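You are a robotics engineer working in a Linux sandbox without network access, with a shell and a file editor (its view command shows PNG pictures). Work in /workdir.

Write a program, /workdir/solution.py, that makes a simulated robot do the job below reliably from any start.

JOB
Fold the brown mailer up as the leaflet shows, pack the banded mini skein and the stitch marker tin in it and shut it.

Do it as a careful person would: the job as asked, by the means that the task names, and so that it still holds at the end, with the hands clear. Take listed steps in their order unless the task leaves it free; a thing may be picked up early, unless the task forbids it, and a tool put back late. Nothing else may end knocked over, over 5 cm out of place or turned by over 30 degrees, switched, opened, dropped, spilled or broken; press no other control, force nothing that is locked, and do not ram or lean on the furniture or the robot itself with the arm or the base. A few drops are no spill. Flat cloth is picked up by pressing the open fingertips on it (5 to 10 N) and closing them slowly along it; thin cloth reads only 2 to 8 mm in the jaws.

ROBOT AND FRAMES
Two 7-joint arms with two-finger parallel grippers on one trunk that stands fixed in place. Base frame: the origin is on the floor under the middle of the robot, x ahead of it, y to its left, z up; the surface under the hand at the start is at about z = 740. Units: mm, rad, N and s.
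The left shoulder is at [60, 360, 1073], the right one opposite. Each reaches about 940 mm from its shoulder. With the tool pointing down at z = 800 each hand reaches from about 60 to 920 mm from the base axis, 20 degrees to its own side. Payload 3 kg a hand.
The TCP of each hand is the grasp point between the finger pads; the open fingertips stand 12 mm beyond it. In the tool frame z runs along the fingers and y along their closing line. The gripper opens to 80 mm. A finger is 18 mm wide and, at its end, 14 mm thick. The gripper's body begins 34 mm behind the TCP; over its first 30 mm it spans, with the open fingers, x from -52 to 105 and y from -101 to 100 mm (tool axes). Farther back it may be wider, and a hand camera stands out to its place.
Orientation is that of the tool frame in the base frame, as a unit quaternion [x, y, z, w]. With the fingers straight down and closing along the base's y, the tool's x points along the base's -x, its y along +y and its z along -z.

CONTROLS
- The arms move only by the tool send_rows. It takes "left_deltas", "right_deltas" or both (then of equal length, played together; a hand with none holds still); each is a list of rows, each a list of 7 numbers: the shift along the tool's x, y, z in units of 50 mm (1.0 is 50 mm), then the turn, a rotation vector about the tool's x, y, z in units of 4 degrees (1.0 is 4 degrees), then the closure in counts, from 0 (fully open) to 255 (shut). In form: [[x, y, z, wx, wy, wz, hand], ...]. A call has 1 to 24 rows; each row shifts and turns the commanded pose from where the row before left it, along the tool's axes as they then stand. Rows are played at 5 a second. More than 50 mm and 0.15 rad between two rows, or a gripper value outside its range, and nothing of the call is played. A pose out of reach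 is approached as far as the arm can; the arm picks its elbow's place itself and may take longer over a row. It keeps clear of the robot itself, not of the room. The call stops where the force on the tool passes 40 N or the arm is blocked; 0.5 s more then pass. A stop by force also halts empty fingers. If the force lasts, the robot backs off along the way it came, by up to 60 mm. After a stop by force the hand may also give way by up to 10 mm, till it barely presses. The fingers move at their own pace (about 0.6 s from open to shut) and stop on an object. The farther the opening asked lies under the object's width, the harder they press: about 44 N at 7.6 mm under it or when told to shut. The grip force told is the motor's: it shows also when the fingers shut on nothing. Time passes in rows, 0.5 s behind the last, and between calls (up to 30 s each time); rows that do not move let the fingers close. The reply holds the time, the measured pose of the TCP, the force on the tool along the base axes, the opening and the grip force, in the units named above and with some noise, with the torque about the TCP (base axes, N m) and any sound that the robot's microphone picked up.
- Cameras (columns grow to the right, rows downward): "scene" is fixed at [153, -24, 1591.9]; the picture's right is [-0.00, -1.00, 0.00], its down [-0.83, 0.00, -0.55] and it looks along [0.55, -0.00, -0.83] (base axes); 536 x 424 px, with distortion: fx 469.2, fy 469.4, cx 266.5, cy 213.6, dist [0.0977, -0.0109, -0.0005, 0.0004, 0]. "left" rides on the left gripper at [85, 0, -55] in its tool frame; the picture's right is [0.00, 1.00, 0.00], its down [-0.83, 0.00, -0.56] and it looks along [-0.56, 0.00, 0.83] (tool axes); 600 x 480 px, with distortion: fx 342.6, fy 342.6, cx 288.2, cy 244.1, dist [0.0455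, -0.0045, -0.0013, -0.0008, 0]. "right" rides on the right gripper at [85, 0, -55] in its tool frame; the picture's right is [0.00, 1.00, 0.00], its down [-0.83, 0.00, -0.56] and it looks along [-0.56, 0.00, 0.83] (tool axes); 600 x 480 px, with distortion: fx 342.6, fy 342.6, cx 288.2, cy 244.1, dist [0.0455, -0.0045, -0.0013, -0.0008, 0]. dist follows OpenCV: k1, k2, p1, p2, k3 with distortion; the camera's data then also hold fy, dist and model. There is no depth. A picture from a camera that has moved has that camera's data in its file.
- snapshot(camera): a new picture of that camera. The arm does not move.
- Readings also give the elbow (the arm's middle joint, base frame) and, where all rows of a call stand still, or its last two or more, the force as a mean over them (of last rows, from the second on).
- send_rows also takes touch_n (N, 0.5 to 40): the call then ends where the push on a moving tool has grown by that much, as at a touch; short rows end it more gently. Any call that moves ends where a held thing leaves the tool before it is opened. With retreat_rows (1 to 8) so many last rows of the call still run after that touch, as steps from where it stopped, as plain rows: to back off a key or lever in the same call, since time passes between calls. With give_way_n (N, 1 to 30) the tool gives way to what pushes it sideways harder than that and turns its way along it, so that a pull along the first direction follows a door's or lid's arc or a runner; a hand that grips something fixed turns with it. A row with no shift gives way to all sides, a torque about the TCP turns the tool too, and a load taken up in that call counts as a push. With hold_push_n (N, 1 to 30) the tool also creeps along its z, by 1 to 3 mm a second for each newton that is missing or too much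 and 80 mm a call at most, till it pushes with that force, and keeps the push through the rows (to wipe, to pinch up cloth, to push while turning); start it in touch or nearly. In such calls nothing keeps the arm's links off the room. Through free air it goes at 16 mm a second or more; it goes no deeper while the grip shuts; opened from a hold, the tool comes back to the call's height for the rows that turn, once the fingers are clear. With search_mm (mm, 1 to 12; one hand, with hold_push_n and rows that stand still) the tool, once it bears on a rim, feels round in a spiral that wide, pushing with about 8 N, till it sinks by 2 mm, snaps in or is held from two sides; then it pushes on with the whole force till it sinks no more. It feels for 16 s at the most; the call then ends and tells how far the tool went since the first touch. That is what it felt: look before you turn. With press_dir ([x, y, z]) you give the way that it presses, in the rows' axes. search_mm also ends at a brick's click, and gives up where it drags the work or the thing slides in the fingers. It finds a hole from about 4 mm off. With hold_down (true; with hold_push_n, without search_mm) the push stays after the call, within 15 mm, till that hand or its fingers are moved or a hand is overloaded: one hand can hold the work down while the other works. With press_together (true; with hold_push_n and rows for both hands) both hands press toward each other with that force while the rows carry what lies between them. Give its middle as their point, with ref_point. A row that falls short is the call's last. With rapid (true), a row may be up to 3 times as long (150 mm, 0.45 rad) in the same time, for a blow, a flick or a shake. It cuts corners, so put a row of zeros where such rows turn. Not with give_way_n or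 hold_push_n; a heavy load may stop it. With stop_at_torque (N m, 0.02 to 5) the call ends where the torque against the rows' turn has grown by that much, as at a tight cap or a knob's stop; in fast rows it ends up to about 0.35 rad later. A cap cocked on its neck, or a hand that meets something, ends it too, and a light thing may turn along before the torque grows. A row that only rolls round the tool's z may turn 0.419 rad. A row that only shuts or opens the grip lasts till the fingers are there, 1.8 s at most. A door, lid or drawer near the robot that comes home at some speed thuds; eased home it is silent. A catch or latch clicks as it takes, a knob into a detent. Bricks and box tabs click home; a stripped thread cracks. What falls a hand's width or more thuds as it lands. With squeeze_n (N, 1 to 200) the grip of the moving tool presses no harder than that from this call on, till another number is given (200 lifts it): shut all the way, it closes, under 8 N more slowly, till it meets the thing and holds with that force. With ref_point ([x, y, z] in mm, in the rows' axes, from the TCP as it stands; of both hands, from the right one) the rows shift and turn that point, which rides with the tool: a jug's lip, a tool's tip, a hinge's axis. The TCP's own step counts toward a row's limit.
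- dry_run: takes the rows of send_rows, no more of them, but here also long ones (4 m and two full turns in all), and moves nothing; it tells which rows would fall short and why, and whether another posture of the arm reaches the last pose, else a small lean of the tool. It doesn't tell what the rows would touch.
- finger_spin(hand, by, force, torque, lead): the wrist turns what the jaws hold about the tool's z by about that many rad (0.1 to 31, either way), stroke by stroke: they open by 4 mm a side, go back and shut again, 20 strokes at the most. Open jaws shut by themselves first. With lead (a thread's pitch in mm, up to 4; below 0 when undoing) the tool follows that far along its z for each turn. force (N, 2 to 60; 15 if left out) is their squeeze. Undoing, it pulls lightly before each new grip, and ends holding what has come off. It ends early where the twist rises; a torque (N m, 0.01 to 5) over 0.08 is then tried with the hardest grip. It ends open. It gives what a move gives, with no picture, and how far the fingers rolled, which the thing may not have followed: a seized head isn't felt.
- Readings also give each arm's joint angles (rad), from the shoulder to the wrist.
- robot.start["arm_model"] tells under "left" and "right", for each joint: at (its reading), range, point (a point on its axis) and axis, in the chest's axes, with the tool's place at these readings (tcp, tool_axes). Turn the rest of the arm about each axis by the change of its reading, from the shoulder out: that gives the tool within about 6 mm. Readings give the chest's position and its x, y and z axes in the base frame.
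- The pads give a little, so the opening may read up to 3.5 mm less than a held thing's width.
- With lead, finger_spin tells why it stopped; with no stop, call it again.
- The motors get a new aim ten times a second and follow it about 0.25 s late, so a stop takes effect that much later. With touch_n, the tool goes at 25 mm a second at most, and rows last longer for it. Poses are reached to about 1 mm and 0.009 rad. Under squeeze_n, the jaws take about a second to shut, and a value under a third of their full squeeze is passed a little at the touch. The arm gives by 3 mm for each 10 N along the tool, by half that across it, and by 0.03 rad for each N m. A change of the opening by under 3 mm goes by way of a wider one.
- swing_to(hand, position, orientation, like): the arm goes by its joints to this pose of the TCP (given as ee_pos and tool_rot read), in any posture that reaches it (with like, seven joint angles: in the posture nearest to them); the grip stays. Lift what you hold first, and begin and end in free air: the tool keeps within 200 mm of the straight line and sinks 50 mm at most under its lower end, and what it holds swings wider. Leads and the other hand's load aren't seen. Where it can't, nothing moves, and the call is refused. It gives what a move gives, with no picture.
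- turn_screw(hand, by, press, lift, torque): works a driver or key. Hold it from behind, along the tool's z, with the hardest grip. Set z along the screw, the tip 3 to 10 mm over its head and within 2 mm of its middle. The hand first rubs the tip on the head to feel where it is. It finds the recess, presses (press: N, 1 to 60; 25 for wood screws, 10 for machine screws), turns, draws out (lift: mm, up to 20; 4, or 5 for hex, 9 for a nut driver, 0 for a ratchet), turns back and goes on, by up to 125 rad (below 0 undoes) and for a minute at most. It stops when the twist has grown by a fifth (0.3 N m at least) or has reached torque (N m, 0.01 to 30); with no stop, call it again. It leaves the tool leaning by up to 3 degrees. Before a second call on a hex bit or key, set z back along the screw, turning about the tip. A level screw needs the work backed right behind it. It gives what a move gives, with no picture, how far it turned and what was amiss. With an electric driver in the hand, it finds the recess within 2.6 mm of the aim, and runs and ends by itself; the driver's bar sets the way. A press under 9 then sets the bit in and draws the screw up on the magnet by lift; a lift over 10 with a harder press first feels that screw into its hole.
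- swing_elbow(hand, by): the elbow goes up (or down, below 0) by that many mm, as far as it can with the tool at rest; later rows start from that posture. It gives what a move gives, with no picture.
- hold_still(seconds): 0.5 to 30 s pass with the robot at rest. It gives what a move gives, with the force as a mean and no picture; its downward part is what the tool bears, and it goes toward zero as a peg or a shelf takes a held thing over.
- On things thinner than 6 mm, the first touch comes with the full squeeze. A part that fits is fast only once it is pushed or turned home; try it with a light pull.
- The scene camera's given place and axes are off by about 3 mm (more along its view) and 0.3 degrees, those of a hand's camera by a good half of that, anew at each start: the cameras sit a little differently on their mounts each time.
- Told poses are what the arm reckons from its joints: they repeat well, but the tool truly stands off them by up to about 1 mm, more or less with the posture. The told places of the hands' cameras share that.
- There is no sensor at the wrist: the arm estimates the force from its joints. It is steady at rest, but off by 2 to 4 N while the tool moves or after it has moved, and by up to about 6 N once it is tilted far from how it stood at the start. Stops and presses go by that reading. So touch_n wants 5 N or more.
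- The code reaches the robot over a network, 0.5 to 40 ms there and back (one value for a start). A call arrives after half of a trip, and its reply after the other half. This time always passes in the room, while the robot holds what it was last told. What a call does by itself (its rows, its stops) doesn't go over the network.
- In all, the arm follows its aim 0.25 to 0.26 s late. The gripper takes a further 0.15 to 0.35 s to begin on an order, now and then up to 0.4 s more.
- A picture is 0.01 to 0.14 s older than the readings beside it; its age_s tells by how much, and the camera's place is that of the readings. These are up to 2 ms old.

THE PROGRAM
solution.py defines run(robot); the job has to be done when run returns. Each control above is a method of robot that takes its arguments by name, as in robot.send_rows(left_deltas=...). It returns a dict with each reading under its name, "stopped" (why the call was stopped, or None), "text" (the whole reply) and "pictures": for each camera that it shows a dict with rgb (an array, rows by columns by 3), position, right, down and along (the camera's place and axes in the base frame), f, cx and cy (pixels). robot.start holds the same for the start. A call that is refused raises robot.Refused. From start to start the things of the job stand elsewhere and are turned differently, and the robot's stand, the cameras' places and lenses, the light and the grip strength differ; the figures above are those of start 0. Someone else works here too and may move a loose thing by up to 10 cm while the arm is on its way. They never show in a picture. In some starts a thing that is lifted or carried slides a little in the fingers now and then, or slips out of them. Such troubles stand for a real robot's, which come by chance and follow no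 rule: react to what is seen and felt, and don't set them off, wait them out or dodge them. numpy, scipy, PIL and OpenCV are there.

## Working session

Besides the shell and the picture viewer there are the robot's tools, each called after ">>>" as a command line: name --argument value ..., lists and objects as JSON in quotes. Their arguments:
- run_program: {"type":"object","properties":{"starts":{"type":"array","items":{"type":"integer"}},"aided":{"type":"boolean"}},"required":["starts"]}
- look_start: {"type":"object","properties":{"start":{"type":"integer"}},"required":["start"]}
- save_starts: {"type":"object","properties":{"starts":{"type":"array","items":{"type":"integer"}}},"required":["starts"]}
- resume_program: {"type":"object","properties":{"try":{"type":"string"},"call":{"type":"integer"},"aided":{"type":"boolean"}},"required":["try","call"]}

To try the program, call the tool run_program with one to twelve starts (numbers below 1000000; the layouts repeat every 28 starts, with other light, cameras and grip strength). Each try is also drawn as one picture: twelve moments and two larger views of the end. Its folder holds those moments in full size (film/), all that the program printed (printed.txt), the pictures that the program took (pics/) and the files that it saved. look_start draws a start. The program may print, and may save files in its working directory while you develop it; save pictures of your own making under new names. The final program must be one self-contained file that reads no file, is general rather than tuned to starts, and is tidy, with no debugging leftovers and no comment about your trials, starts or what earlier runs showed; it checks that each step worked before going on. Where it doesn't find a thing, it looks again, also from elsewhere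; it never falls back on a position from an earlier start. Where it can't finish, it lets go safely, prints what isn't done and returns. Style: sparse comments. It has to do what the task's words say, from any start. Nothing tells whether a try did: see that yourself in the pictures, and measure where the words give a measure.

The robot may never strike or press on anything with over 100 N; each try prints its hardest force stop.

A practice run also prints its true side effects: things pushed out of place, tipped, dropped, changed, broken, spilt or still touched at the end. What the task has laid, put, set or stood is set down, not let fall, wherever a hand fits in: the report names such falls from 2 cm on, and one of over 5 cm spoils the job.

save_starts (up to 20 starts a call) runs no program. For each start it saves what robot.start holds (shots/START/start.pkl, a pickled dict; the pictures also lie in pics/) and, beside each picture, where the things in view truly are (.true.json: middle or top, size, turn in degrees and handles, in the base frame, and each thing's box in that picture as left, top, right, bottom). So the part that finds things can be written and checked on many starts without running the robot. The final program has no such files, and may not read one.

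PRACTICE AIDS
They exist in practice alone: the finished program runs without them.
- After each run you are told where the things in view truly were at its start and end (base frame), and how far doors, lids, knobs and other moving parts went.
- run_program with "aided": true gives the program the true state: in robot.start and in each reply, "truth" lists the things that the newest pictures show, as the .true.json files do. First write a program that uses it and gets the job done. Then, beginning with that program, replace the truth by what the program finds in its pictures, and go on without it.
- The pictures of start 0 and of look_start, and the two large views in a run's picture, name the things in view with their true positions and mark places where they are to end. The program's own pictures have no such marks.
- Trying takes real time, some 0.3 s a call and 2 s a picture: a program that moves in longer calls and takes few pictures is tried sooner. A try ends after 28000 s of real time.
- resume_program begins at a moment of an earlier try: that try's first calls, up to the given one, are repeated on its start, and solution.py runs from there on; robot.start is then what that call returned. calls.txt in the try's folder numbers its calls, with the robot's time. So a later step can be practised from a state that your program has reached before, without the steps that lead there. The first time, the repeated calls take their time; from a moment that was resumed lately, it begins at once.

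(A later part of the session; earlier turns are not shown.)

```bash
cd /workdir; cat dev/lid.py dev/scene.py dev/plan.py dev/pack.py
```

```text
HINGE = A([0, 54, 68.5])


class Closer(Folder):
    def on_lid(self, h, M, lid, p, R, gap=None, ref=(0, 0, TIP)):
        """p and R are given as if the lid stood upright on its hinge."""
        return M.of(h).at(HINGE + rot('x', lid) @ A(p, float), rot('x', lid) @ R, gap, ref)

    def on_tuck(self, h, M, lid, tuck, off=0, gap=None):
        x, lean = (56, -65) if h == 'left' else (59, -80)
        p = A([x + off, 0, 104.5]) + rot('x', tuck) @ [0, 0, 30]
        return self.on_lid(h, M, lid, p, rot('x', tuck) @ down(180, lean), gap)

    def way_to_tuck(self, h, M):
        M = M.of(h)
        return [M.at([240, 0, 170], down(0), 44), M.at([230, 0, 200], down(270)), M.at([210, 50, 200], down(180, -20))]

    def take_tuck(self, h, M, lid, tuck):
        self.a.move(h, *self.way_to_tuck(h, M), *[self.on_tuck(h, M, lid, tuck, d) for d in (110, 0)])
        self.pinch(h)

    def drop_tuck(self, h, M, lid, tuck):
        self.a.jaws(h, 44)
        self.a.leave(h, self.on_tuck(h, M, lid, tuck, 110))
        self.a.move(h, *self.way_to_tuck(h, M)[::-1])

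    def fold_wing(self, h, M, lid):
        a, R = self.a, down(0, 75)

        def push(wing, r=50):
            p = A([82.2, 0, 66]) + rot('z', -wing) @ [r - 14 * (wing > 90), 1.5, 0]
            return self.on_lid(h, M, lid, p, R, 50, (-9, 25 + 14 * (wing <= 90), TIP))

        def pinch(x, gap):
            return self.on_lid(h, M, lid, [x, 1.5, 66], R, gap, (-9, -gap / 2, TIP))
        a.move(h, push(-10, 100), push(-20))
        a.move(h, *[push(w) for w in range(-10, 111, 6)])
        a.move(h, pinch(56, 40), step=4)
        a.move(h, *[pinch(x, g) for x, g in zip(np.linspace(54, 48, 7), np.linspace(36.6, 16.5, 7)) for _ in 'ab'])
        a.wait(5)
        a.move(h, *[pinch(x, g) for x, g in zip(np.linspace(48, 54, 5), np.linspace(20, 40, 5)) for _ in 'ab'])
        a.move(h, pinch(95, 40), step=8)
        a.leave(h, pinch(190, 40))

    def crease(self, M, lid, tuck):
        a = self.a

        def wing(off, gap):
            return self.on_lid('right', M, lid, [117 + off, 0, 58], down(0, 75), gap)
        if tuck > 42:
            self.take_tuck('left', M, lid, 56)
        else:
            a.move('right', wing(80, 60), wing(0, 60))
            self.pinch('right')
            self.take_tuck('left', M, lid, tuck)
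            a.move('left', *[self.on_tuck('left', M, lid, t) for t in np.linspace(tuck, 102, 16)])
            a.wait(5)
            a.move('left', *[self.on_tuck('left', M, lid, t) for t in np.linspace(96, 56, 6)])
            a.jaws('right', 40)
            a.leave('right', wing(60, 40))
        self.fold_wing('right', M, lid)
        self.drop_tuck('left', M, lid, 56)

    def lower(self, M, lid, wing):
        self.take_tuck('right', M, lid, 56)
        if wing < 75:
            self.fold_wing('left', M, lid)
        self.bend_hinge(M, lid, 56, 55)

    def reopen(self, M, lid, tuck):
        way = [M.of('left').at(p, down(0, 55), 0) for p in ([190, -50, 140], [105, -40, 90], [84, -40, 80])]
        self.a.move('left', *way, step=20)
        self.take_tuck('right', M, lid, tuck)
        self.bend_hinge(M, lid, tuck, 0)
        self.a.leave('left', *way[::-1])

    def bend_hinge(self, M, lid, tuck, beyond):
        """Swings the lid by its tuck flap so far that it springs back to about 30 degrees."""
        self.a.move('right', *[self.on_tuck('right', M, t, tuck) for t in np.linspace(lid, beyond, 20)])
        self.a.wait(5)
        self.a.move('right', *[self.on_tuck('right', M, t, tuck) for t in np.linspace(beyond, 34, 6)])
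        self.drop_tuck('right', M, 34, tuck)

    def tuck_in(self, M, tucked):
        """Guides the tuck flap behind the front wall and presses the lid down; tells whether it went all the way."""
        a = self.a

        def push(lid, tuck, off=0):
            return M.at(HINGE + rot('x', lid) @ ([-15, 0, 104.5] + rot('x', tuck) @ [0, 1.5 + off, 34]), down(270, 25), 0, BLOCK_SIDE)

        def cap(lid, off=0):
            rear, along = A([25, 56.5 + off, 58 + off]), rot('x', lid) @ UP
            d = HINGE + rot('x', lid) @ [25, 1.5, 0] - [25, 56.5, 58]
            d += along * (np.sqrt(76 ** 2 - d @ d + (d @ along) ** 2) - d @ along)
            return M.at(rear, rot('x', -np.degrees(np.arctan2(d[2], -d[1]))) @ down(0), 76, (0, -38, TIP))

        def both(*stops):
            a.play({'left': [push(*s) for s in stops], 'right': [cap(s[0] - max(0, 100 - s[1]) / 6) for s in stops]})
        if not tucked:
            a.play({'right': [M.at([170, 130, 150], down(0), 76), cap(28, 40), cap(28)],
                    'left': [M.at([-170, -50, 190], down(225, 15), 0), M.at([-70, -55, 200], down(270, 25)), push(31, 55, 20)]})
            both((31, 55, 8), (32, 55), (36, 57), (40, 60), (44, 64), *[(48, t) for t in range(70, 123, 4)])
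            both(*[(t, 122) for t in range(50, 62, 2)], (62, 120), (64, 117), (66, 113))
            a.move('left', push(66, 100, 6), push(60, 90, 30), M.at([-150, -100, 150], down(240, 10)))
        else:
            a.move('right', M.at([170, 130, 150], down(0), 76), cap(70, 60), cap(70, 10))
        a.move('right', *[cap(t) for t in np.arange(66.8, 92.1, 1.2)])
        a.wait(10)
        home = a.force('right')[2] < 12
        a.move('right', cap(85), cap(70, 10), cap(70, 60))
        return home

def match(score, points, shape, yaws, ring):
    """The best place for a shape in a map, and its worth: the mean score within it less that round it."""
    step = points[1, 0, 0] - points[0, 0, 0]
    around = (cv2.distanceTransform(np.uint8(shape == 0), cv2.DIST_L2, 3) * step <= ring) & (shape == 0)
    stencil, n, best = np.float32(shape / shape.sum() - around / around.sum()), len(shape), (-9, None)
    for yaw in yaws:
        turned = cv2.warpAffine(stencil, cv2.getRotationMatrix2D((n // 2, n // 2), float(yaw), 1), (n, n))
        _, worth, _, (j, i) = cv2.minMaxLoc(cv2.filter2D(np.float32(score), -1, turned, borderType=cv2.BORDER_CONSTANT))
        if worth > best[0]:
            best = worth, Place(points[i, j], yaw)
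    return best


def ramp(value, low, high):
    return np.clip((value - low) / (high - low), 0, 1)


TINT = {'skein': lambda rgb: ramp(purple(rgb), .05, .15), 'tin': lambda rgb: ramp(teal(rgb), .03, .12)}
TINTED = {'skein': [corners((17 * end, 52 * end), (-14, 14), (-14, 5)) for end in (-1, 1)],
          'tin': [A([(23 * cos(t), 23 * sin(t), 0) for t in range(0, 360, 30)])]}


def find_thing(name, views, centre=(650, 0), half=700):
    step = 3 if half > 200 else 1
    points = grid(centre, half, step, TABLE + 17)
    rgb, seen = mosaic(views, points)
    x, y, _ = np.abs(np.moveaxis(grid((0, 0), 75, step, 0), -1, 0))
    if name == 'tin':
        worth, place = match(TINT[name](rgb) * seen, points, (np.hypot(x, y) < 22.5) * 1., [0], 10)
    else:
        worth, place = match(TINT[name](rgb) * seen, points, ((x > 17) & (x < 54) & (y < 16)) * 1., range(0, 180, 2 * step), 17)
    place.worth = worth
    return place if worth > .45 else None


def astray(name, view, T, tips, R):
    """How far from T a thing lies along the pads that grip it."""
    tint = (TINT[name](view.rgb) - .4) * view.clear

    def worth(shift):
        mask = np.zeros(tint.shape, np.uint8)
        for lump in TINTED[name]:
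            cv2.fillConvexPoly(mask, cv2.convexHull(np.int32(view.pixel(T.world(lump + shift)))), 1)
        return (tint * mask).sum()
    along = A([1, 0, 0]) if name == 'skein' else R[:, 0]
    return np.linalg.norm(max((tips * [1, 1, 0] + d * along for d in range(-57, 58, 3)), key=worth))


def find_blank(views):
    points = grid((650, 0), 700, 7, TABLE + 3)
    rgb, seen = mosaic(views, points)
    shape = Mailer(x=0, y=0, z=0, yaw=0).mask(lambda p: p[:, 1::-1] / 7 + 48, (97, 97))
    worth, M = match(ramp(tan(rgb), .06, .13) * seen, points, shape * 1., range(0, 360, 3), 28)
    blank = Mailer(**pose_of(M)).fit(views, dict(x=15, y=15, yaw=4))
    blank.worth = worth
    return blank if blank.share > .6 else None


def patches(mask):
    """The measures of the connected patch that each pixel lies in; not a number outside all patches."""
    _, patch, stats, _ = cv2.connectedComponentsWithStats(cv2.morphologyEx(np.uint8(mask), cv2.MORPH_OPEN, np.ones((5, 5), np.uint8)))
    return np.where(patch[..., None] > 0, stats[patch], np.nan)


class Table:
    """What a look from above tells of the table's edges and of the things to be left alone."""

    def __init__(self, views, blank, things):
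        self.points = grid((650, 0), 800, 4, TABLE)
        xy = self.points[..., :2]
        rgb, seen = mosaic(views, self.points)
        colour = np.ptp(rgb, axis=-1) / (rgb.max(-1) + 8) * seen
        bare = seen & (colour < .13) & (rgb.min(-1) > 55)
        own = self.spread(blank.mask(self.pixel, seen.shape)) < 10
        for name, T in things.items():
            x, y, _ = np.abs(np.moveaxis(T.local(self.points), -1, 0))
            own |= np.hypot(np.maximum(x - 40 * (name == 'skein'), 0), y) < 45
        top = bare & (patches(bare | own)[..., cv2.CC_STAT_AREA] > 3000)
        self.edges = self.find_edges(top, seen & ~bare & ~own & (purple(rgb) < .02), blank.place().world(PIVOT)[:2])
        other = np.uint8(((colour > .2) | (tan(rgb) > .05)) & seen & ~own & (self.margin(xy) > 12))
        other = cv2.morphologyEx(other, cv2.MORPH_OPEN, np.ones((4, 4), np.uint8))
        count, groups = cv2.connectedComponents(np.uint8(self.spread(other & (tan(rgb) > .05)) < 70))
        for k in range(1, count):
            drawings = np.argwhere((groups == k) & (other > 0) & (tan(rgb) > .05))[:, ::-1]
            if len(drawings) > 150:
                hull = cv2.convexHull(np.int32(drawings))
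                cv2.fillConvexPoly(other, hull, 1)
                cv2.polylines(other, [hull], True, 1, 12)
        self.distance = np.float32(self.spread(other) - self.spread(1 - other))
        self.bare = np.float32(self.spread(cv2.medianBlur(np.uint8(~bare & ~own), 5)))
        self.rgb = rgb * seen[..., None]

    @staticmethod
    def spread(mask):
        return 4 * np.minimum(cv2.distanceTransform(np.uint8(mask == 0), cv2.DIST_L2, 5), 999)

    def pixel(self, points):
        return (points[..., :2] - self.points[0, 0, :2])[..., ::-1] / 4

    def find_edges(self, top, brown, inside):
        """The longest straight border between table top and floor, and those at right angles to it."""
        floor = patches(brown)[..., cv2.CC_STAT_TOP] < self.pixel(inside)[1]
        slope = np.stack(np.gradient(cv2.GaussianBlur(np.float32(floor) - top, (0, 0), 2)), -1)
        border = top & (self.spread(floor) < 7) & (np.linalg.norm(slope, axis=-1) > .2)
        at, outward = self.points[border][:, :2] - inside, slope[border] / np.linalg.norm(slope[border], axis=1, keepdims=True)

        def line(angle):
            normal = A([cos(angle), sin(angle)])
            votes = np.convolve(np.histogram((at @ normal)[outward @ normal > .95], np.arange(60, 600, 2))[0], np.ones(3), 'same')
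            return votes.max(), angle, normal, inside @ normal + 63 + 2 * votes.argmax()
        main = max(map(line, np.arange(0, 360, .5)), key=lambda l: l[0])
        return [l[2:] for l in map(line, main[1] + A([0, 90, 270])) if l[0] > 15]

    def margin(self, points):
        """How far points lie within the table's edges."""
        return np.min([offset - points[..., :2] @ normal for normal, offset in self.edges + [(A([-1, 0]), -180)]], 0)

    def room(self, points):
        """How far points are from the other things, which are low or lean away."""
        return sample(self.distance, self.pixel(points).reshape(len(points), -1, 2)).reshape(points.shape[:-1]) + .7 * (points[..., 2] - TABLE)

NOTCHES = {'front': [(1, 0, 139), (0, -1, 56)], 'back': [(1, 0, 139), (0, 1, 56)], 'tuck': [(1, 0, 82.2), (.336, .942, 233.2)]}
OUTLINE = np.unique(np.vstack([outline for outline, _ in RIMS.values()]), axis=0)
WALL_ROOM = [corners((-60, 10), (-280, 0), (25,)), corners((-45, 10), (0, 312), (0,)), corners((-128, 76), (0, 315), (46,)), corners((-45, 10), (0, 400), (110,))]
SIDE_ROOM = [corners((-275, 275), (-125, 95), (8,)), corners((-345, 345), (-30, 20), (28,))]


def over(value, limit):
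    return np.maximum(A(value) - limit, 0)


def notch(M, which, clear, z):
    """The shut fingers in a notch of the flat blank, that far from both of its edges."""
    side, edges, R = which[0], NOTCHES[which[1]], down(which[2])
    normals = A([[side * nx, ny] for nx, ny, _ in edges])
    reach = A([d for *_, d in edges]) + np.abs(normals @ R[:2, :2]) @ [9, 14] + clear
    return M.at([*np.linalg.solve(normals, reach), z], R, 0)


def best_stroke(way):
    """The two opposite notches by which the hands take the blank furthest along its way, and how far."""
    choices = []
    for side, far, order, turn in itertools.product((-1, 1), ('back', 'tuck'), (1, -1), (90, 180)):
        pair, spare = dict(zip(HANDS[::order], [(side, 'front', 90 - side * turn), (-side, far, 270 - side * turn)])), []
        for W in way:
            poses = {h: notch(W, pair[h], 8, 0) for h in HANDS}
            spare.append(min(poses['left'][0][1] - poses['right'][0][1] - 170,
                             *[min(225 - abs(stretch(h, p) - 475), 140 - abs(twist(h, p))) for h, p in poses.items()]))
        n = next((i for i, v in enumerate(spare) if v < 0), len(way))
        choices.append((n, min(spare[:n + 1]), pair))
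    return max(choices, key=lambda c: c[:2])[::2]


class Plan:
    """Where the walls are folded, where the box is finished, and the way on which the blank is slid there."""

    def __init__(self, table, start, sides=(1, -1)):
        self.table, self.start = table, start
        self.work = min((Place([x, side * y, TABLE], -90 - 8 * side, side)
                         for side in sides for x in range(480, 531, 10) for y in range(-250, -49, 20)), key=self.work_cost)
        if self.work.side > 0:
            self.flat = min((Place([x, y, TABLE], yaw) for x in range(350, 561, 10) for y in range(-290, -29, 20)
                             for yaw in range(-115, -74, 5) if yaw >= -105 or y < -150), key=self.flat_cost)
            self.way = self.best_way()
            self.free = self.free_map()

    def work_cost(self, M):
        t, (x, y, _) = self.table, M.o
        return (abs(x - 500) + .3 * abs(M.side * y + 150) + .15 * np.linalg.norm(M.o - self.start.o) + 25 * (M.side < 0)
                + 5 * over(25, t.margin(M.world(RIMS['base'][0]))).max() + .3 * over(10, t.margin(M.world(corners((-245, 245), (0,), (0,))))).sum()
                + 5 * over(15, t.room(M.world(np.vstack(SIDE_ROOM)))).max())

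    def flat_cost(self, M):
        t, (x, y, _) = self.table, M.o
        far = stretch('right', M.at([-26, 300, 0], down(0)))
        room = t.room(M.world(np.vstack(WALL_ROOM + [OUTLINE]))).min()
        left, right = M.world([(-26, -130, 0), (-26, 293, 0)]) - SHOULDER['right']
        apart = np.cross(unit(right * [1, 1, 0]), left)[2]
        return (.15 * np.linalg.norm(M.o - self.work.o) + .05 * np.linalg.norm(M.o - self.start.o) + .5 * abs(M.yaw + 98)
                + .3 * over(far, 660) + 5 * over(far, 695) + over(165, apart) + 5 * over(145, apart) + .3 * over(40, room) + 3 * over(15, room)
                + 3 * over(15, t.margin(M.world(RIMS['base'][0]))).max() + .2 * over(10, t.margin(M.world([(-26, -135, 0), (-26, 298, 0)]))).sum())

    def way_by(self, spot):
        """Straight to the spot, round on it, and straight on."""
        turn = wrap(self.flat.yaw - self.start.yaw)
        stops = A([(*p[:2], self.start.yaw + turn * t) for p, t in ((self.start.world(PIVOT), 0), (spot, 0), (spot, 1), (self.flat.world(PIVOT), 1))])
        way = [s for a, b in zip(stops, stops[1:]) for s in np.linspace(a, b, int(np.linalg.norm((b - a) * [1, 1, 3]) / 17) + 2)[1:]]
        return [self.start] + [Place([x, y, TABLE] - rot('z', yaw) @ PIVOT, yaw) for x, y, yaw in way]

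    def best_way(self):
        t, ends = self.table, A([M.world(PIVOT) for M in (self.start, self.flat)])
        spots = grid(ends.mean(0), 200, 20, TABLE).reshape(-1, 3)
        shapes = A([(OUTLINE - PIVOT) @ rot('z', self.start.yaw + turn).T for turn in np.linspace(0, wrap(self.flat.yaw - self.start.yaw), 30)])
        swept = [spots[:, None] + shapes.reshape(-1, 3)] + [(end + (spots - end) * k)[:, None] + shape
                                                           for end, shape in zip(ends, shapes[[0, -1]]) for k in (.25, .5, .75)]
        cost = (np.linalg.norm(spots[:, None] - ends, axis=2).sum(1) + .2 * np.linalg.norm(spots[:, :2] - [520, 0], axis=1)
                + 5 * over(130, t.margin(spots)) + sum(w * over(25, t.room(s).min(1)) for w, s in zip([8] + [2] * 6, swept)))
        return self.way_by(spots[cost.argmin()])

    def free_map(self):
        """How far each point of the table is from where the blank and the hands will pass."""
        t = self.table
        used = np.zeros(t.distance.shape, np.uint8)
        for W in self.way:
            used |= Mailer(**pose_of(W)).mask(t.pixel, used.shape)
            for finger in t.pixel(W.world(np.vstack([corners((-163, 163), (-80, 80), (0,)), corners((-101, 101), (237,), (0,))]))):
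                cv2.circle(used, tuple(map(int, finger)), 5, 1, -1)
        for lump in ([self.flat.world(r) for r in WALL_ROOM[:2]] + [self.work.world(r) for r in SIDE_ROOM]
                     + [np.vstack([M.world(corners((-235, 235), (-70, 70), (0,))) for M in (self.flat, self.work)])]):
            cv2.fillConvexPoly(used, cv2.convexHull(np.int32(t.pixel(lump))), 1)
        return np.float32(t.spread(used))

    def shrink_to(self, box):
        t = self.table
        lump = t.pixel(box.world(corners((-190, 190), (-90, 190), (0,))))
        self.free = np.float32(t.spread(cv2.fillConvexPoly(np.zeros(t.distance.shape, np.uint8), cv2.convexHull(np.int32(lump)), 1)))

WIDTH = {'skein': 35, 'tin': 48}
BODY = {'skein': corners((-38, 0, 38), (0,), (-17,)), 'tin': A([(0, 0, -17.)])}
HAND = np.vstack([corners((-20, 20), np.linspace(-102, 102, 7), (-34, -118)), corners((-45, 45), (-45, 45), (-120, -200)),
                  [(-52, 0, -44), (98, 0, -48), (114, 0, -68)]])
FOREARM = A([(0, 0, -55)] + [(105 * cos(t), 105 * sin(t), -35) for t in range(0, 360, 45)])


def arm_points(h, pose):
    """Points of the fingertips (the first eight), the hand and the forearm."""
    p, R, gap = pose
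    fingers = corners((-9, 9), (-gap / 2 - 17, -gap / 2 - 3, gap / 2 + 3, gap / 2 + 17), (TIP,))
    elbow = (wrist(h, pose) + SHOULDER[h]) / 2 + UP * .4 * np.sqrt(over(720 ** 2, stretch(h, pose) ** 2))
    return np.vstack([p + np.vstack([fingers, HAND]) @ R.T] + [q + FOREARM for q in np.linspace(wrist(h, pose), elbow, 7)])


def grips(name, packing):
    """Ways to take a thing, as fingertips, rotation and opening in its own frame, each with a cost."""
    if name == 'tin':
        return [(0, A([0, 0, -8. if packing else -12]), down(heading), 62) for heading in range(0, 360, 15)]
    holds = [(36, 22, 0, 0)] if packing else [(0, 0, 0, 0), *itertools.product((34,), (0, 15, 25, 35), (0, -10, 10), (0, -20, 20, -35, 35))]
    out = []
    for (off, lean, roll, skew), end, camera in itertools.product(holds, (0, 180), (0, 180)):
        if lean < 25 or not camera:
            gap = 49 + .5 * abs(skew)
            tips = [-off, 0, -14 + 9 * sin(lean) + (gap / 2 + 9) * abs(sin(roll))]
            R = rot('z', end + skew) @ rot('x', roll) @ rot('y', -lean) @ down(camera)
            out.append((.1 * off + .1 * lean + 2 * abs(roll) + .3 * abs(skew), rot('z', end) @ tips, R, gap))
    return out


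class Chooser:
    """Chooses how to take the skein or the tin, and where to put it by."""

    def __init__(self, plan, things, bad_grips, box):
        self.plan, self.table, self.things, self.bad_grips, self.box = plan, plan.table, things, bad_grips, box

    def awkward(self, name, h, pose, box=None):
        points, reach, roll = arm_points(h, pose), stretch(h, pose), abs(twist(h, pose))
        far = max(reach, stretch(h, (pose[0] + UP * (290 if box else 0), pose[1])))
        cost = (.02 * abs(reach - 480) + .3 * over(far, 690) + 10 * over(far, 712) + over(270, reach) + .02 * roll + 3 * over(roll, 140)
                + 2 * over(8, self.table.room(points)).max() + .1 * over(SIDE[h] * pose[0][1], 0))
        low = points[points[:, 2] < TABLE + 48] * [1, 1, 0] + UP * TABLE
        cost += 3 * over(20, self.table.room(low)).max()
        cost += 15 * sum(np.linalg.norm(p - pose[0]) < 25 and np.trace(R.T @ pose[1]) > 2.75 for p, R, _ in self.bad_grips)
        for other, T in self.things.items():
            if other != name:
                cost += 3 * over(WIDTH[other] / 2 + 10, np.linalg.norm(points[:8, None, :2] - T.world(BODY[other])[:, :2], axis=2)).max()
        if box:
            local = box.local(points)
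            for middle, half in (((0, 0, 0), (110, 70, 85)), ((0, 75, 110), (165, 50, 65)), ((0, 75, 150), (110, 50, 105))):
                cost += 3 * over((A(half) - np.abs(local - middle)).min(1), 0).max()
        return cost

    def picks(self, name, T, packing=False):
        box = self.box or packing and self.plan.work
        return sorted(((cost + self.awkward(name, h, T.at(*grip), box), h, grip) for h in HANDS for cost, *grip in grips(name, packing)), key=lambda c: c[0])

    def clearance(self, name, places):
        """How well the thing would lie out of the way, and on the table, at these places."""
        t, points = self.table, A([T.world(BODY[name]) for T in places])
        gaps = [sample(self.plan.free, t.pixel(points)), t.room(points) + 10, t.margin(points) - 10, sample(t.bare, t.pixel(points)) + 10]
        gaps += [np.linalg.norm(points - p, axis=2) - 45 for other, T in self.things.items() if other != name for p in T.world(BODY[other])]
        return A(gaps).min(2) - WIDTH[name] / 2

    def badly_placed(self, name):
        T = self.things[name]
        return self.clearance(name, [T])[0, 0] < 10 or self.picks(name, T, True)[0][0] > 30

    def parking(self, name):
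        T, (_, h, grip) = self.things[name], self.picks(name, self.things[name])[0]
        spots = grid((550, 50), 560, 16, T.o[2]).reshape(-1, 3)
        spots = spots[(self.table.margin(spots) > 30) & (np.abs(np.linalg.norm((spots - SHOULDER[h])[:, :2], axis=1) - 540) < 280)]
        places = [Place(p, yaw) for p in spots for yaw in T.yaw + np.arange(0, 360, 45 if name == 'skein' else 90)]
        gaps = self.clearance(name, places)
        costs = 4 * over(20, gaps.min(0)) + .2 * over(50, gaps).sum(0) + [.05 * np.linalg.norm(P.o - T.o) + .03 * abs(wrap(P.yaw - T.yaw)) for P in places]
        best = np.inf, None
        for i in np.argsort(costs):
            cost = costs[i] + (self.awkward(name, h, places[i].at(*grip), self.box) if costs[i] < best[0] else 0)
            if cost < best[0]:
                best = min(best, (cost + over(self.picks(name, places[i], True)[0][0], 15), places[i]), key=lambda c: c[0])
        return h, grip, best[1]
```

```bash
cd /workdir; cat dev/job.py; cat dev/e5.py dev/dbg.py; ls runs | tail -10; ls runs/078_start334073
```

```text
class Job:
    def __init__(self, robot):
        self.a, self.cameras = Arms(robot), {h: Camera() for h in HANDS}
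        self.mailer = self.plan = self.seen = self.load = self.task = self.aim = None
        self.things, self.mirror, self.let_in, self.lid_home, self.bad_grips = {}, 1, set(), False, []

    @property
    def M(self):
        return self.mailer.place()

    def chooser(self, box=None):
        return Chooser(self.plan, self.things, self.bad_grips, box)

    def views(self, *hands, zoom=1):
        return [View(*self.a.snapshot(h), self.cameras[h], zoom) for h in hands or HANDS]

    def overview(self):
        """Yields ever more pictures of the table from high above."""
        a, shots = self.a, []
        for stops in ([(690, 80, 250), (410, 115, 285)], [(560, 320, 240), (560, -180, 240)]):
            for x, y, apart in stops:
                a.travel({h: Place([x, self.mirror * y, TABLE], 0).at([0, -SIDE[h] * apart, 380], down(180, -11), 80) for h in HANDS}, 280)
                shots += [(h, a.snapshot(h)) for h in HANDS]
            for h in () if self.plan else HANDS:
                self.cameras[h].white = colour_cast([s[0]['rgb'] for k, s in shots if k == h])
            yield [View(*s, self.cameras[h]) for h, s in shots]

    def survey(self):
        for views in self.overview():
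            self.mailer, self.things = find_blank(views), {name: T for name in WIDTH if (T := find_thing(name, views))}
            if self.mailer and len(self.things) == 2:
                break
        else:
            raise Trouble('the flat mailer, the skein or the tin is not in sight')
        middle = self.M.world(grid(PIVOT, 70, 7, 3))
        for camera in self.cameras.values():
            seen = np.concatenate([v.sample(v.tan, middle)[v.sample(v.clear, middle) > .99] for v in views if v.camera is camera])
            camera.card *= np.median(seen) / .14 if len(seen) > 20 else 1
        self.plan = Plan(Table(views, self.mailer, self.things), self.M, (1, -1) if self.mirror > 0 else (1,))
        if self.plan.work.side < 0:
            self.a, self.mirror = Arms(Mirrored(self.a.robot, self.a.last)), -1
            self.cameras = {OTHER[h]: camera for h, camera in self.cameras.items()}
            self.survey()

    def stand_by(self, *hands, outward=10):
        self.a.stand({h: Place([*SHOULDER[h][:2], TABLE], -outward * SIDE[h]).at([380, 0, 290], down(-140 * SIDE[h])) for h in hands}, 280)

    def search(self, name):
        """Looks for a thing that has gone astray; tells whether it lies outside the box."""
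        found = next(filter(None, (find_thing(name, views) for views in self.overview())), None)
        if found and (np.abs(self.M.local(found.o)[:2]) < [95, 56]).all():
            self.let_in.add(name)
        elif found:
            self.things[name] = found
        self.look()
        return name in self.things

    def take(self, name, h, grip, height):
        a, T, (tips, R, gap) = self.a, self.things.pop(name), grip
        self.stand_by(OTHER[h], outward=50)
        self.bad_grips.append(T.at(tips, R))
        a.travel({h: T.at(tips + [0, 0, 55 + 160 * over(0, R[2, 0])], R, 80)}, height)
        seen = find_thing(name, self.views(h), T.o, 150)
        if not seen:
            raise Trouble('the %s is no longer there' % name)
        seen = Place(seen.o, T.yaw + (name == 'skein') * wrap(2 * (seen.yaw - T.yaw)) / 2)
        if np.linalg.norm(seen.o - T.o) > 15 or abs(seen.yaw - T.yaw) > 15:
            self.things[name] = seen
            raise Trouble('the %s was moved' % name)
        a.move(h, seen.at(tips + [0, 0, 30], R, gap))
        if a.move(h, seen.at(tips, R), step=3, touch_n=9):
            raise Trouble('the fingers met something beside the %s' % name)
        a.move(h, *[seen.at(tips - [0, 0, 14 * abs(R[2, 1])], R, 0)] * 7, squeeze_n=20)
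        if astray(name, self.views(h, zoom=.4)[0], seen, tips, R) > (20 if name == 'skein' else 10):
            raise Trouble('the %s is not gripped where it should be' % name)
        self.load = name, h, a.aim[h]
        a.shift(h, UP * 15, step=8, carry=True)
        self.check_load()
        self.bad_grips.pop()

    def check_load(self):
        name, h, _ = self.load
        if not WIDTH[name] * (.2 if name == 'skein' else .85) < self.a.width(h) < WIDTH[name] + 8:
            self.load = None
            raise Trouble('the %s is not in the fingers' % name)

    def set_down(self, p, R, height, spare=20, nudge=0):
        a, (name, h, _) = self.a, self.load
        a.travel({h: (p + UP * 25, R, None)}, height, step=25, carry=True)
        self.check_load()
        a.move(h, (p, R, None), step=3, touch_n=9, carry=True)
        self.load = None
        if np.any(nudge):
            a.shift(h, nudge + UP, step=3)
        a.jaws(h, 0, squeeze_n=1)
        a.jaws(h, WIDTH[name] + spare, squeeze_n=200)
        a.leave(h, (a.aim[h][0] + UP * 25, R, None))

    def headroom(self, h, goal):
        """How high to carry a thing, so that it passes over the standing lid where the way crosses the box."""
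        x, y, _ = self.M.local(np.linspace(self.a.aim[h][0], goal, 20)).T
        return 300 if ((np.abs(x) < 200) & (np.abs(y - 60) < 150)).any() else 160

    def put_by(self, name, box=None):
        h, grip, spot = self.chooser(box).parking(name)
        self.take(name, h, grip, 270 if box else 130)
        self.set_down(*spot.at(*grip)[:2], 270 if box else 42)
        self.things[name] = spot

    def slide(self, way):
        """Cages the flat blank between both hands and slides it as far along the way as they reach; returns the rest of the way."""
        a, (n, pair) = self.a, best_stroke(way)
        if n < 2:
            raise Trouble('the blank is out of reach')

        def cage(*stops, **opts):
            return a.play({h: [notch(W, pair[h], clear, floor[h] + z) for W, clear, z in stops] for h in HANDS}, **opts)
        self.stand_by(*HANDS)
        a.travel({h: notch(way[0], pair[h], 8, 40) for h in HANDS}, 130)
        seen = self.mailer.fit(self.views(zoom=.4), dict(x=5, y=5, yaw=2))
        M, floor = seen.place(), dict.fromkeys(HANDS, 0)
        if seen.share < .6 or np.linalg.norm(M.o - way[0].o) > 15:
            raise Trouble('the blank is not where it was')
        cage((M, 8, 32), (M, 8, 8), step=10)
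        cage((M, 8, 4), step=2)
        floor = {h: a.feel_table(h) for h in HANDS}
        cage((M, 8, 1), step=.6)
        cage((M, 1.5, 1), step=3)
        for i in range(1, n, 6):
            if cage(*[(W, 1.5, 1) for W in way[i:min(i + 6, n)]], step=20, touch_n=20):
                n = 1 + np.argmin([sum(np.linalg.norm(notch(W, pair[h], 1.5, 1)[0] - a.pose(h)[0]) for h in HANDS) for W in way[:n]])
                a.aim = {h: a.pose(h) for h in HANDS}
                break
            for h in HANDS:
                a.sync(h)
        cage((way[n - 1], 8, 5), (way[n - 1], 8, 60))
        self.mailer = self.mailer.but(pose_of(way[n - 1]))
        return way[n - 1:]

    def bring(self):
        """Clears the way and slides the blank to where the hands reach all round it."""
        self.survey()
        for name in WIDTH:
            if self.chooser().badly_placed(name):
                self.put_by(name)
        way = self.plan.way
        for _ in range(8):
            if len(way) > 1:
                way = self.slide(way)
        self.look()
        if np.linalg.norm(self.M.o - way[-1].o) > 15 or abs(wrap(self.M.yaw - way[-1].yaw)) > 6:
            raise Trouble('the blank did not follow the hands')
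        for spot, heading in (([190, 150, 230], 65), ([190, 40, 150], -65)):
            self.a.travel({h: self.M.of(h).at(spot, down(heading), 80) for h in HANDS})
            self.seen += self.views()
        self.mailer = calibrate(self.mailer, self.seen)

    def look(self, aim=(), hands=HANDS):
        """Looks at the mailer from the side; aim holds what the last moves should have made of it."""
        a, M = self.a, self.M

        def post(h, turn):
            sides = np.arange(np.interp(M.o[0], [380, 500], [25, -20]), 61, 5) + turn
            posts = [M.of(h).at([200 * cos(side), 200 * sin(side), 270 + turn], down(side, 15), 80) for side in sides]
            return next((p for p in posts if stretch(h, p) > 265), posts[-1])
        for turn, stray in ((0, 1), (25, 3), (12, 6)):
            a.stand({h: post(h, turn) for h in hands})
            self.seen = self.views(*hands)
            found = self.mailer.follow(self.seen, dict(aim), stray)
            if found.share > .6:
                self.mailer = found
                return
        raise Trouble('the mailer cannot be made out in the pictures')

    def share_inside(self, name, spot, half):
        points = self.M.world(grid(spot, half, 2, 20))
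        return max(np.mean(TINT[name](v.sample(v.rgb, points)) * (np.abs(self.M.local(points)[..., 1]) < 50)) for v in self.seen)

    def packed(self, name):
        return self.share_inside(name, (0, 0), 80) > .01 or name not in self.things and not self.search(name) and name in self.let_in

    def start_walls(self):
        Folder(self.a).start_walls(self.M, self.mailer['front'], self.mailer['tuck'])

    def walls(self):
        f, raised = Folder(self.a), self.mailer['back'] > 30
        if raised:
            f.prop_front(self.M)
        else:
            f.fold_front(self.M)
            f.pull_back(self.M, self.mailer.place_of('tuck'))
        f.fold_back(self.M, 95 if raised else 156)

    def ears(self, h):
        f, M = Folder(self.a), self.plan.work
        f.hold_front(OTHER[h], self.M, M)
        self.mailer = self.mailer.but(pose_of(M))
        f.fold_ears(h, M)
        f.drop_front(OTHER[h], M)

    def start_sides(self):
        Folder(self.a).start_sides(self.M, {h: self.mailer[h + ' inner'] for h in HANDS})

    def side(self):
        """Locks one more side; one that has sprung open waits until the other holds the back wall up."""
        f, M, m = Folder(self.a), self.plan.work, self.mailer
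        sprung = {h: m[h + ' outer'] > 30 and m[h + ' top'] + m[h + ' inner'] > 65 for h in HANDS[::-1] if h not in self.locked}
        h = min(sprung, key=sprung.get)
        if sprung[h] and not self.locked:
            raise Trouble('both sides have sprung open')
        self.aim = dict.fromkeys(('back', h + ' outer', h + ' top', h + ' inner'), 90)
        f.hold_front(OTHER[h], self.M, M, 45)
        self.mailer = m.but(pose_of(M))
        if m[h + ' outer'] < 30:
            f.raise_side(h, M, self.mailer.place_of(h + ' inner'))
        f.roll_side(h, M, not self.locked, m['lid'], sprung[h])
        self.mailer = self.mailer.but({h + ' ' + part: 90 for part in ('outer', 'top', 'inner', 'front ear', 'back ear')})

    @property
    def locked(self):
        return [h for h in HANDS if self.mailer[h + ' outer'] > 75]

    def pack(self, name):
        self.plan.shrink_to(self.M)
        if name not in self.things and not self.search(name):
            raise Trouble('the %s is not in sight' % name)
        a, M = self.a, self.M
        if self.chooser(M).picks(name, self.things[name], True)[0][0] > 30:
            self.put_by(name, M)
        _, h, (tips, R, gap) = self.chooser(M).picks(name, self.things[name], True)[0]
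        if name == 'skein':
            ahead = R[0, 0] * tips[0] < 0
            end, hold = h if ahead else OTHER[h], rot('x', 40) @ rot('y', 9) @ down(-22 if ahead else 158)
            spot, above, back = [-5, 13, 70], [-5, -7, 155], 0
        else:
            # The tin is pushed back, since the tuck flap needs the strip along the front wall.
            end, hold = min(HANDS, key=lambda k: self.share_inside('skein', (SIDE[k] * 65, 0), 40)), tilted(-12)
            spot, above, back = [39, -22, 17], [39, -18, 107], 14
        self.take(name, h, (tips, R, gap), 270)
        beside, level = M.of(h).world([250, -80, 195]), down(heading_of(M.of(end).at(spot, hold)[1]))
        a.travel({h: (beside, level, None)}, self.headroom(h, beside), step=25, carry=True)
        self.look(hands=[OTHER[h]])
        self.stand_by(OTHER[h])
        self.check_load()
        M = self.M.of(end)
        p, R, _ = M.at(spot, hold)
        a.move(h, M.at(above, hold), (p + UP * 25, R, None), step=20, carry=True)
        self.let_in.add(name)
        self.set_down(p, R, 0, 6, M.R @ [0, back, 0])
        a.move(h, M.at(above, hold), (M.of(h).world([170, -90, 280]), level, None))
        a.settle(h)

    @property
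    def lid(self):
        return self.mailer['lid'] + self.mailer['back'] - 90

    def crease(self):
        Closer(self.a).crease(self.M, self.lid, self.mailer['tuck'])

    def lower(self):
        Closer(self.a).lower(self.M, self.lid, self.mailer['left wing'])

    def shut(self):
        tucked = self.lid > 58 and self.mailer['tuck'] > 75
        if self.lid > 42 and not tucked:
            Closer(self.a).reopen(self.M, self.lid, self.mailer['tuck'])
            self.look({'lid': 30})
        self.lid_home = Closer(self.a).tuck_in(self.M, tucked)

    def let_go(self):
        """Sets down what is carried, opens both hands and lifts them clear."""
        a = self.a
        a.aim = {h: a.pose(h) for h in HANDS}
        if self.load:
            with suppress(Trouble):
                self.check_load()
                _, h, (p, R) = self.load
                self.set_down(p, R, self.headroom(h, p))
        self.load = None
        for h in HANDS:
            with suppress(Trouble):
                a.jaws(h, min(a.width(h) + 24, 80), squeeze_n=200)
        for h in HANDS * 2:
            p, R = a.aim[h]
            if p[2] < TABLE + 270:
                p = p - 70 * R[:, 2]
                with suppress(Trouble):
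                    a.leave(h, (p, R, None), (A([*p[:2], TABLE + 290]), R, None), step=15)

    def tried(self, action):
        try:
            action()
            return True
        except Trouble as trouble:
            print('Hitch:', trouble)
            self.let_go()
            return False

    def steps(self):
        """Yields what is to be done, how, the crease angles that it should leave, and the test of it."""
        def past(angle, *creases):
            return lambda: all(self.mailer[c] > angle for c in creases)
        ears = {h: (h + ' front ear', h + ' back ear') for h in HANDS}
        yield 'lifting the front and back', self.start_walls, {'front': 20, 'tuck': 20}, past(LIFTED, 'front', 'tuck')
        yield ('folding the front and back', self.walls, {'front': 89, 'back': 80, 'lid': -8, 'tuck': 15, **dict.fromkeys(sum(ears.values(), ()), -13)},
               past(68, 'front', 'back'))
        for h in HANDS[::-1]:
            yield 'folding the ears in', partial(self.ears, h), {'back': 70, **dict(zip(ears[h], (93, 84)))}, past(68, *ears[h])
        yield 'lifting the sides', self.start_sides, {'left inner': 17, 'right inner': 17}, past(LIFTED, 'left inner', 'right inner')
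        yield 'locking the first side', self.side, {}, lambda: self.locked
        yield 'locking the second side', self.side, {}, lambda: len(self.locked) == 2
        for name in WIDTH:
            yield 'packing the ' + name, partial(self.pack, name), {}, partial(self.packed, name)
        yield 'creasing the flaps of the lid', self.crease, {'tuck': 56, 'right wing': 92}, lambda: past(42, 'tuck')() and past(75, 'right wing')()
        yield 'lowering the lid', self.lower, {'lid': 32, 'left wing': 92}, lambda: self.lid > 15 and past(75, 'left wing')()
        yield 'shutting the lid', self.shut, {'lid': 94, 'tuck': 86}, lambda: self.lid_home and self.lid > 85

    def work(self):
        self.task = 'laying the blank out'
        if not any(self.tried(self.bring) for _ in range(6)):
            raise Trouble('it failed six times')
        for self.task, action, self.aim, done in self.steps():
            for _ in range(6):
                self.tried(action)
                self.look(self.aim)
                if done():
                    break
            else:
                raise Trouble('it failed six times')


def run(robot):
    job = Job(robot)
    try:
        job.work()
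        print('The mailer is folded, packed and shut.')
    except (Trouble, robot.Refused) as trouble:
        job.let_go()
        print('Not done: %s and all that follows it (%s).' % (job.task, trouble))

import time, zlib, base64
SHOTS = []
_snap = Arms.snapshot
def _snapshot(self, h):
    s = _snap(self, h); SHOTS.append((h, s)); return s
Arms.snapshot = _snapshot

def dump(job, kind, before, **k):
    with open('looks.pkl', 'ab') as fh:
        pickle.dump(dict(kind=kind, shots=list(SHOTS), cams={h: dict(vars(c)) for h, c in job.cameras.items()}, before=before and before.state, true=true_state() if TRUE else None,
                         things={n: TRUE.get(n) for n in ('banded mini skein', 'stitch marker tin')}, flip=FLIP[0], **k), fh)
    del SHOTS[:]

_astray = astray
def astray(name, view, T, *g):
    d = _astray(name, view, T, *g); print('ASTRAY', name, round(d))
    with open('astray.pkl', 'ab') as fh: pickle.dump((name, SHOTS[-1][1], dict(vars(view.camera)), T.o, T.yaw, g), fh)
    return d

_play = Arms.play
def play(self, paths, *a, **k):
    r = _play(self, paths, *a, **k)
    for h in paths:
        (p, R), (q, Q) = self.pose(h), self.aim[h]
        d, w = np.linalg.norm(p - q), np.degrees(Rot.from_matrix(R.T @ Q).magnitude())
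        if (d > 2 or w > 1) and np.linalg.norm(self.force(h)) < 7: print('DRIFT', h[0], p - q, '%.1f F%.0f' % (w, np.linalg.norm(self.force(h))))
    return r
Arms.play = play

Plain = Job
class Job(Plain):
    first = -1
    def views(self, *hands, **k):
        FLIP[0] = self.mirror
        if SHOTS: dump(self, 'other', self.mailer)
        return Plain.views(self, *hands, **k)
    def look(self, aim=(), **k):
        old = self.mailer
        try: Plain.look(self, aim, **k)
        finally:
            dump(self, 'look', old, expected=dict(aim))
            m = self.mailer
            if TRUE:
                T = m.but(true_state())
                print('LOOK', getattr(old, 'scores', ''), ' '.join('%.1f' % wrap(m[k] - T[k]) for k in ('x', 'y', 'yaw')), ' '.join('%s %.0f(%.0f)' % (k, m[k], T[k]) for k in PANELS if abs(m[k] - T[k]) > (12 if 'ear' in k else 4.5)))
            else: print('LOOK', getattr(old, 'scores', ''), ' '.join('%s %.0f' % (k, m[k]) for k in ['x', 'y', 'yaw', *aim]))
    def steps(self):
        for i, s in enumerate(Plain.steps(self)):
            if i < self.first: continue
            if i > LAST: return
            print('STEP', i, s[0], 'after call', SPY.n)
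            t, pl = self.plan.table, lambda P: (P.o, P.yaw)
            pickle.dump(dict(i=i, cams={h: dict(vars(c)) for h, c in self.cameras.items()}, mirror=self.mirror, let_in=self.let_in, mailer=self.mailer.state, things={k: pl(v) for k, v in self.things.items()}, work=pl(self.plan.work),
                 edges=t.edges, distance=np.int16(np.clip(t.distance, -99, 99)), bare=np.int16(np.clip(t.bare, -99, 99))), open('state%d.pkl' % i, 'wb'))
            yield s
    def bring(self):
        if not STATE:
            Plain.bring(self)
            return print('CAL', [(c.mount * [1, 1, 1, 1e3, 1e3, 1e3]) for c in self.cameras.values()], TRUE and ['%.1f' % wrap(self.mailer[k] - true_state()[k]) for k in ('x', 'y', 'yaw')])
        s = pickle.loads(zlib.decompress(base64.b64decode(STATE)))
        for h in HANDS: vars(self.cameras[h]).update(s['cams'][h])
        for k in ('mirror', 'let_in'): setattr(self, k, s[k])
        self.first, self.mailer, self.things = s['i'], Mailer(**s['mailer']), {k: Place(*v) for k, v in s['things'].items()}
        if self.mirror < 0: self.a = Arms(Mirrored(self.a.robot, self.a.last))
        self.plan = p = Plan.__new__(Plan); p.table = t = Table.__new__(Table); p.work = Place(*s['work'])
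        t.points, t.edges, t.distance, t.bare = grid((650, 0), 800, 4, TABLE), s['edges'], np.float32(s['distance']), np.float32(s['bare'])
        self.mailer = self.mailer.but(REDO or {}); self.look()

_run = run
def run(robot):
    global SPY
    SPY = Spy(robot)
    try: _run(SPY)
    except Exception: print(traceback.format_exc())
    builtins.print(''.join(l[:150].rstrip() + '\n' for l in open('log.txt') if l.startswith(('Hitch', 'Not done', 'The mailer', 'Traceback'))))

import builtins, traceback, pickle
np.set_printoptions(precision=1, suppress=True, linewidth=200)
SHORT = {'front wall': 'F', 'back wall': 'B', 'lid': 'lid', 'tuck flap': 'tuck', 'left front ear': 'lfe', 'left back ear': 'lbe', 'right front ear': 'rfe', 'right back ear': 'rbe', 'left outer wall': 'lo', 'left wall top': 'lt', 'left inner wall': 'li', 'right outer wall': 'ro', 'right wall top': 'rt', 'right inner wall': 'ri', 'left lid wing': 'lw', 'right lid wing': 'rw'}
TRUE = {}
FLIP = [1]

def print(*a, f='log.txt', **k):
    with open(f, 'a') as fh:
        builtins.print(*a, file=fh, **k)

def angles(T, old={}):
    s = ''
    for k, v in SHORT.items():
        t = T.get('brown mailer ' + k)
        if t and abs(t['now'] - old.get(v, 0)) > 1.5:
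            old[v] = t['now']; s += '%s=%.0f ' % (v, t['now'])
    for k, v in (('brown mailer', 'M'), ('banded mini skein', 'S'), ('stitch marker tin', 'T')):
        m = T.get(k)
        if m and np.abs(A([*m['centre'], m.get('yaw', 999), m.get('tilt', 99)]) - old.get(v, 0)).max() > 1.5:
            old[v] = [*m['centre'], m.get('yaw', 999), m.get('tilt', 99)]; s += '|%s %d %d %d y%d t%d' % (v, *old[v])
    return s

def true_place(r=None, k='brown mailer'):
    m = TRUE[k]
    return Place([m['centre'][0], m['centre'][1] * FLIP[0], 740], m['yaw'] if FLIP[0] > 0 else wrap(180 - m['yaw']))

def true_state():
    M = true_place()
    s = dict(x=M.o[0], y=M.o[1], z=740., yaw=M.yaw)
    for k in SHORT:
        if 'brown mailer ' + k in TRUE:
            n = k.replace(' wall', '').replace(' flap', '').replace('lid wing', 'wing')
            if FLIP[0] < 0 and n.split()[0] in HANDS: n = OTHER[n.split()[0]] + n[n.index(' '):]
            s[n] = TRUE['brown mailer ' + k]['now']
    return s

class Spy:
    def __init__(self, robot, n=0):
        self._r = robot; self.start = robot.start; self.Refused = robot.Refused; self.n = n; self.M = None
        TRUE.update({t['name']: t for t in robot.start.get('truth', [])})
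    def __getattr__(self, name):
        def call(**k):
            r = getattr(self._r, name)(**k)
            if name == 'dry_run': return r
            self.n += 1
            T = {t['name']: t for t in r.get('truth', [])}; TRUE.update({k: {**TRUE.get(k, {}), **t} for k, t in T.items()})
            st = [f for f in traceback.extract_stack()[:-1] if f.name not in ('play', 'move', 'shift', 'jaws', 'wait', 'leave', 'travel', '<lambda>', 'both', 'pinch')][-1]
            M = Place([*TRUE['brown mailer']['centre'][:2], 740], TRUE['brown mailer']['yaw']) if 'brown mailer' in TRUE else self.M() if self.M else Place([0, 0, 740], 0)
            s = ''
            for h in HANDS:
                if h + '_deltas' in k:
                    p = A(r[h + '_ee_pos']) + Rot.from_quat(r[h + '_tool_rot']).as_matrix()[:, 2] * TIP
                    F = A(r[h + '_wrist_force']) @ M.R
                    s += ' %s(%.0f %.0f %.1f)%sw%.1f' % (h[0], *M.local(p), 'F(%.0f %.0f %.0f)' % tuple(F) if np.linalg.norm(F) > 6 else '', r[h + '_width'])
            odd = [l[:130] for l in r['text'].split('\n') if not l.startswith(('left_', 'right_', 'chest', 'time', 'left joints', 'right joints', 'stops so')) and name not in ('snapshot', 'swing_to')]
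            odd = ['touch' if 'as much as' in l else l for l in odd]
            s += ' ' + angles(T) + ' ' + ' '.join(odd)
            if s.strip(): print('%d %.0fs %s%s' % (self.n, r.get('time', 0), st.name if name != 'snapshot' else 'pic', s))
            with open('trace.pkl', 'ab') as fh:
                pickle.dump((self.n, name, {a: b for a, b in r.items() if a != 'pictures'}), fh)
            return r
        return call
076_start110967
077_start110967
078_start126056
078_start236851
078_start334073
078_start54698
078_start781797
078_start794722
078_start80672
078_start86850
astray.pkl
calls.txt
film
film.png
log.txt
looks.pkl
pics
printed.txt
solution.py
state0.pkl
state1.pkl
state10.pkl
state11.pkl
state2.pkl
state3.pkl
state4.pkl
state5.pkl
state6.pkl
state7.pkl
state8.pkl
state9.pkl
trace.pkl
```

```bash
cd /workdir; grep -h ASTRAY runs/078*/log.txt | sort | uniq -c; grep -c DRIFT runs/078*/log.txt; grep -n -B3 -A6 -E "Hitch|40 N|passed" runs/078_start334073/log.txt | cut -c1-220 | head -60; for s in 781797 54698; do echo == $s; grep -n -B2 -A2 -E "force on the tool" runs/078_start$s/log.txt | cut -c1-220 | head -20; done
```

```text
      2 ASTRAY skein 0
      1 ASTRAY skein 1
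      1 ASTRAY skein 2
      8 ASTRAY skein 3
      1 ASTRAY skein 6
      8 ASTRAY tin 0
      9 ASTRAY tin 3
runs/078_start126056/log.txt:16
runs/078_start236851/log.txt:17
runs/078_start334073/log.txt:13
runs/078_start54698/log.txt:9
runs/078_start781797/log.txt:16
runs/078_start794722/log.txt:11
runs/078_start80672/log.txt:12
runs/078_start86850/log.txt:7
68-86 160s fold_front l(-25 -118 8.0)w0.0 F=21  
69-87 165s fold_front l(-24 -26 35.4)w0.0 F=134 |M 489 -151 741 y-100 t0 
70-DRIFT l [ 0.8 -1.1  1.8] 0.4 F4
71:88 166s fold_front l(-23 -30 33.8)w0.0 F=132 |M 496 -152 741 y-101 t0 stopped in row 4 (right hand): the force on the tool passed its limit at 40 N (the readings are from after the stop); the commande
72:Hitch: stopped in row 4 (right hand): the force on the tool passed its limit at 40 N (the readings are from after the stop); the commanded pose is now the measured one
73-89 167s let_go l(-27 -33 33.1)w23.6 F=129 |M 498 -156 741 y-100 t0 
74-90 168s let_go r(19 6 7.3)w79.8  
75-91 172s let_go l(-24 -83 279.6)w23.9 F=71 |M 504 -156 741 y-101 t0 
76-93 178s let_go r(20 32 279.2)w79.8  
77-DRIFT r [-1.8 -0.8 -0.2] 0.2 F1
78-95 183s stand l(-193 -72 271.4)w79.4 r(193 -66 269.4)w79.8  
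== 781797
31-43 78s feel_table l(99 236 0.5)w0.0  touch
32-44 78s feel_table l(99 236 2.1)w0.0  
33:45 81s feel_table r(-158 -79 1.0)w14.0  stopped in row 11 (right hand): the force on the tool passed its limit at 40 N (the readings are from after the stop); the command
34-46 82s feel_table r(-158 -79 1.9)w0.0  
35-47 83s cage l(98 236 1.9)w0.0 r(-157 -79 1.7)w0.0  
== 54698
130-158 316s feel_table l(-251 1 0.3)w0.0  touch
131-159 317s feel_table l(-251 1 1.6)w0.0  
132:160 319s feel_table r(249 1 0.4)w0.0  stopped in row 11 (right hand): the force on the tool passed its limit at 40 N (the readings are from after the stop); the command
133-161 320s feel_table r(249 1 1.8)w0.0  
134-162 323s buckle l(-241 0 1.0)F(-8 -0 -1)w0.0 r(241 0 0.9)F(7 -2 1)w0.0  
```

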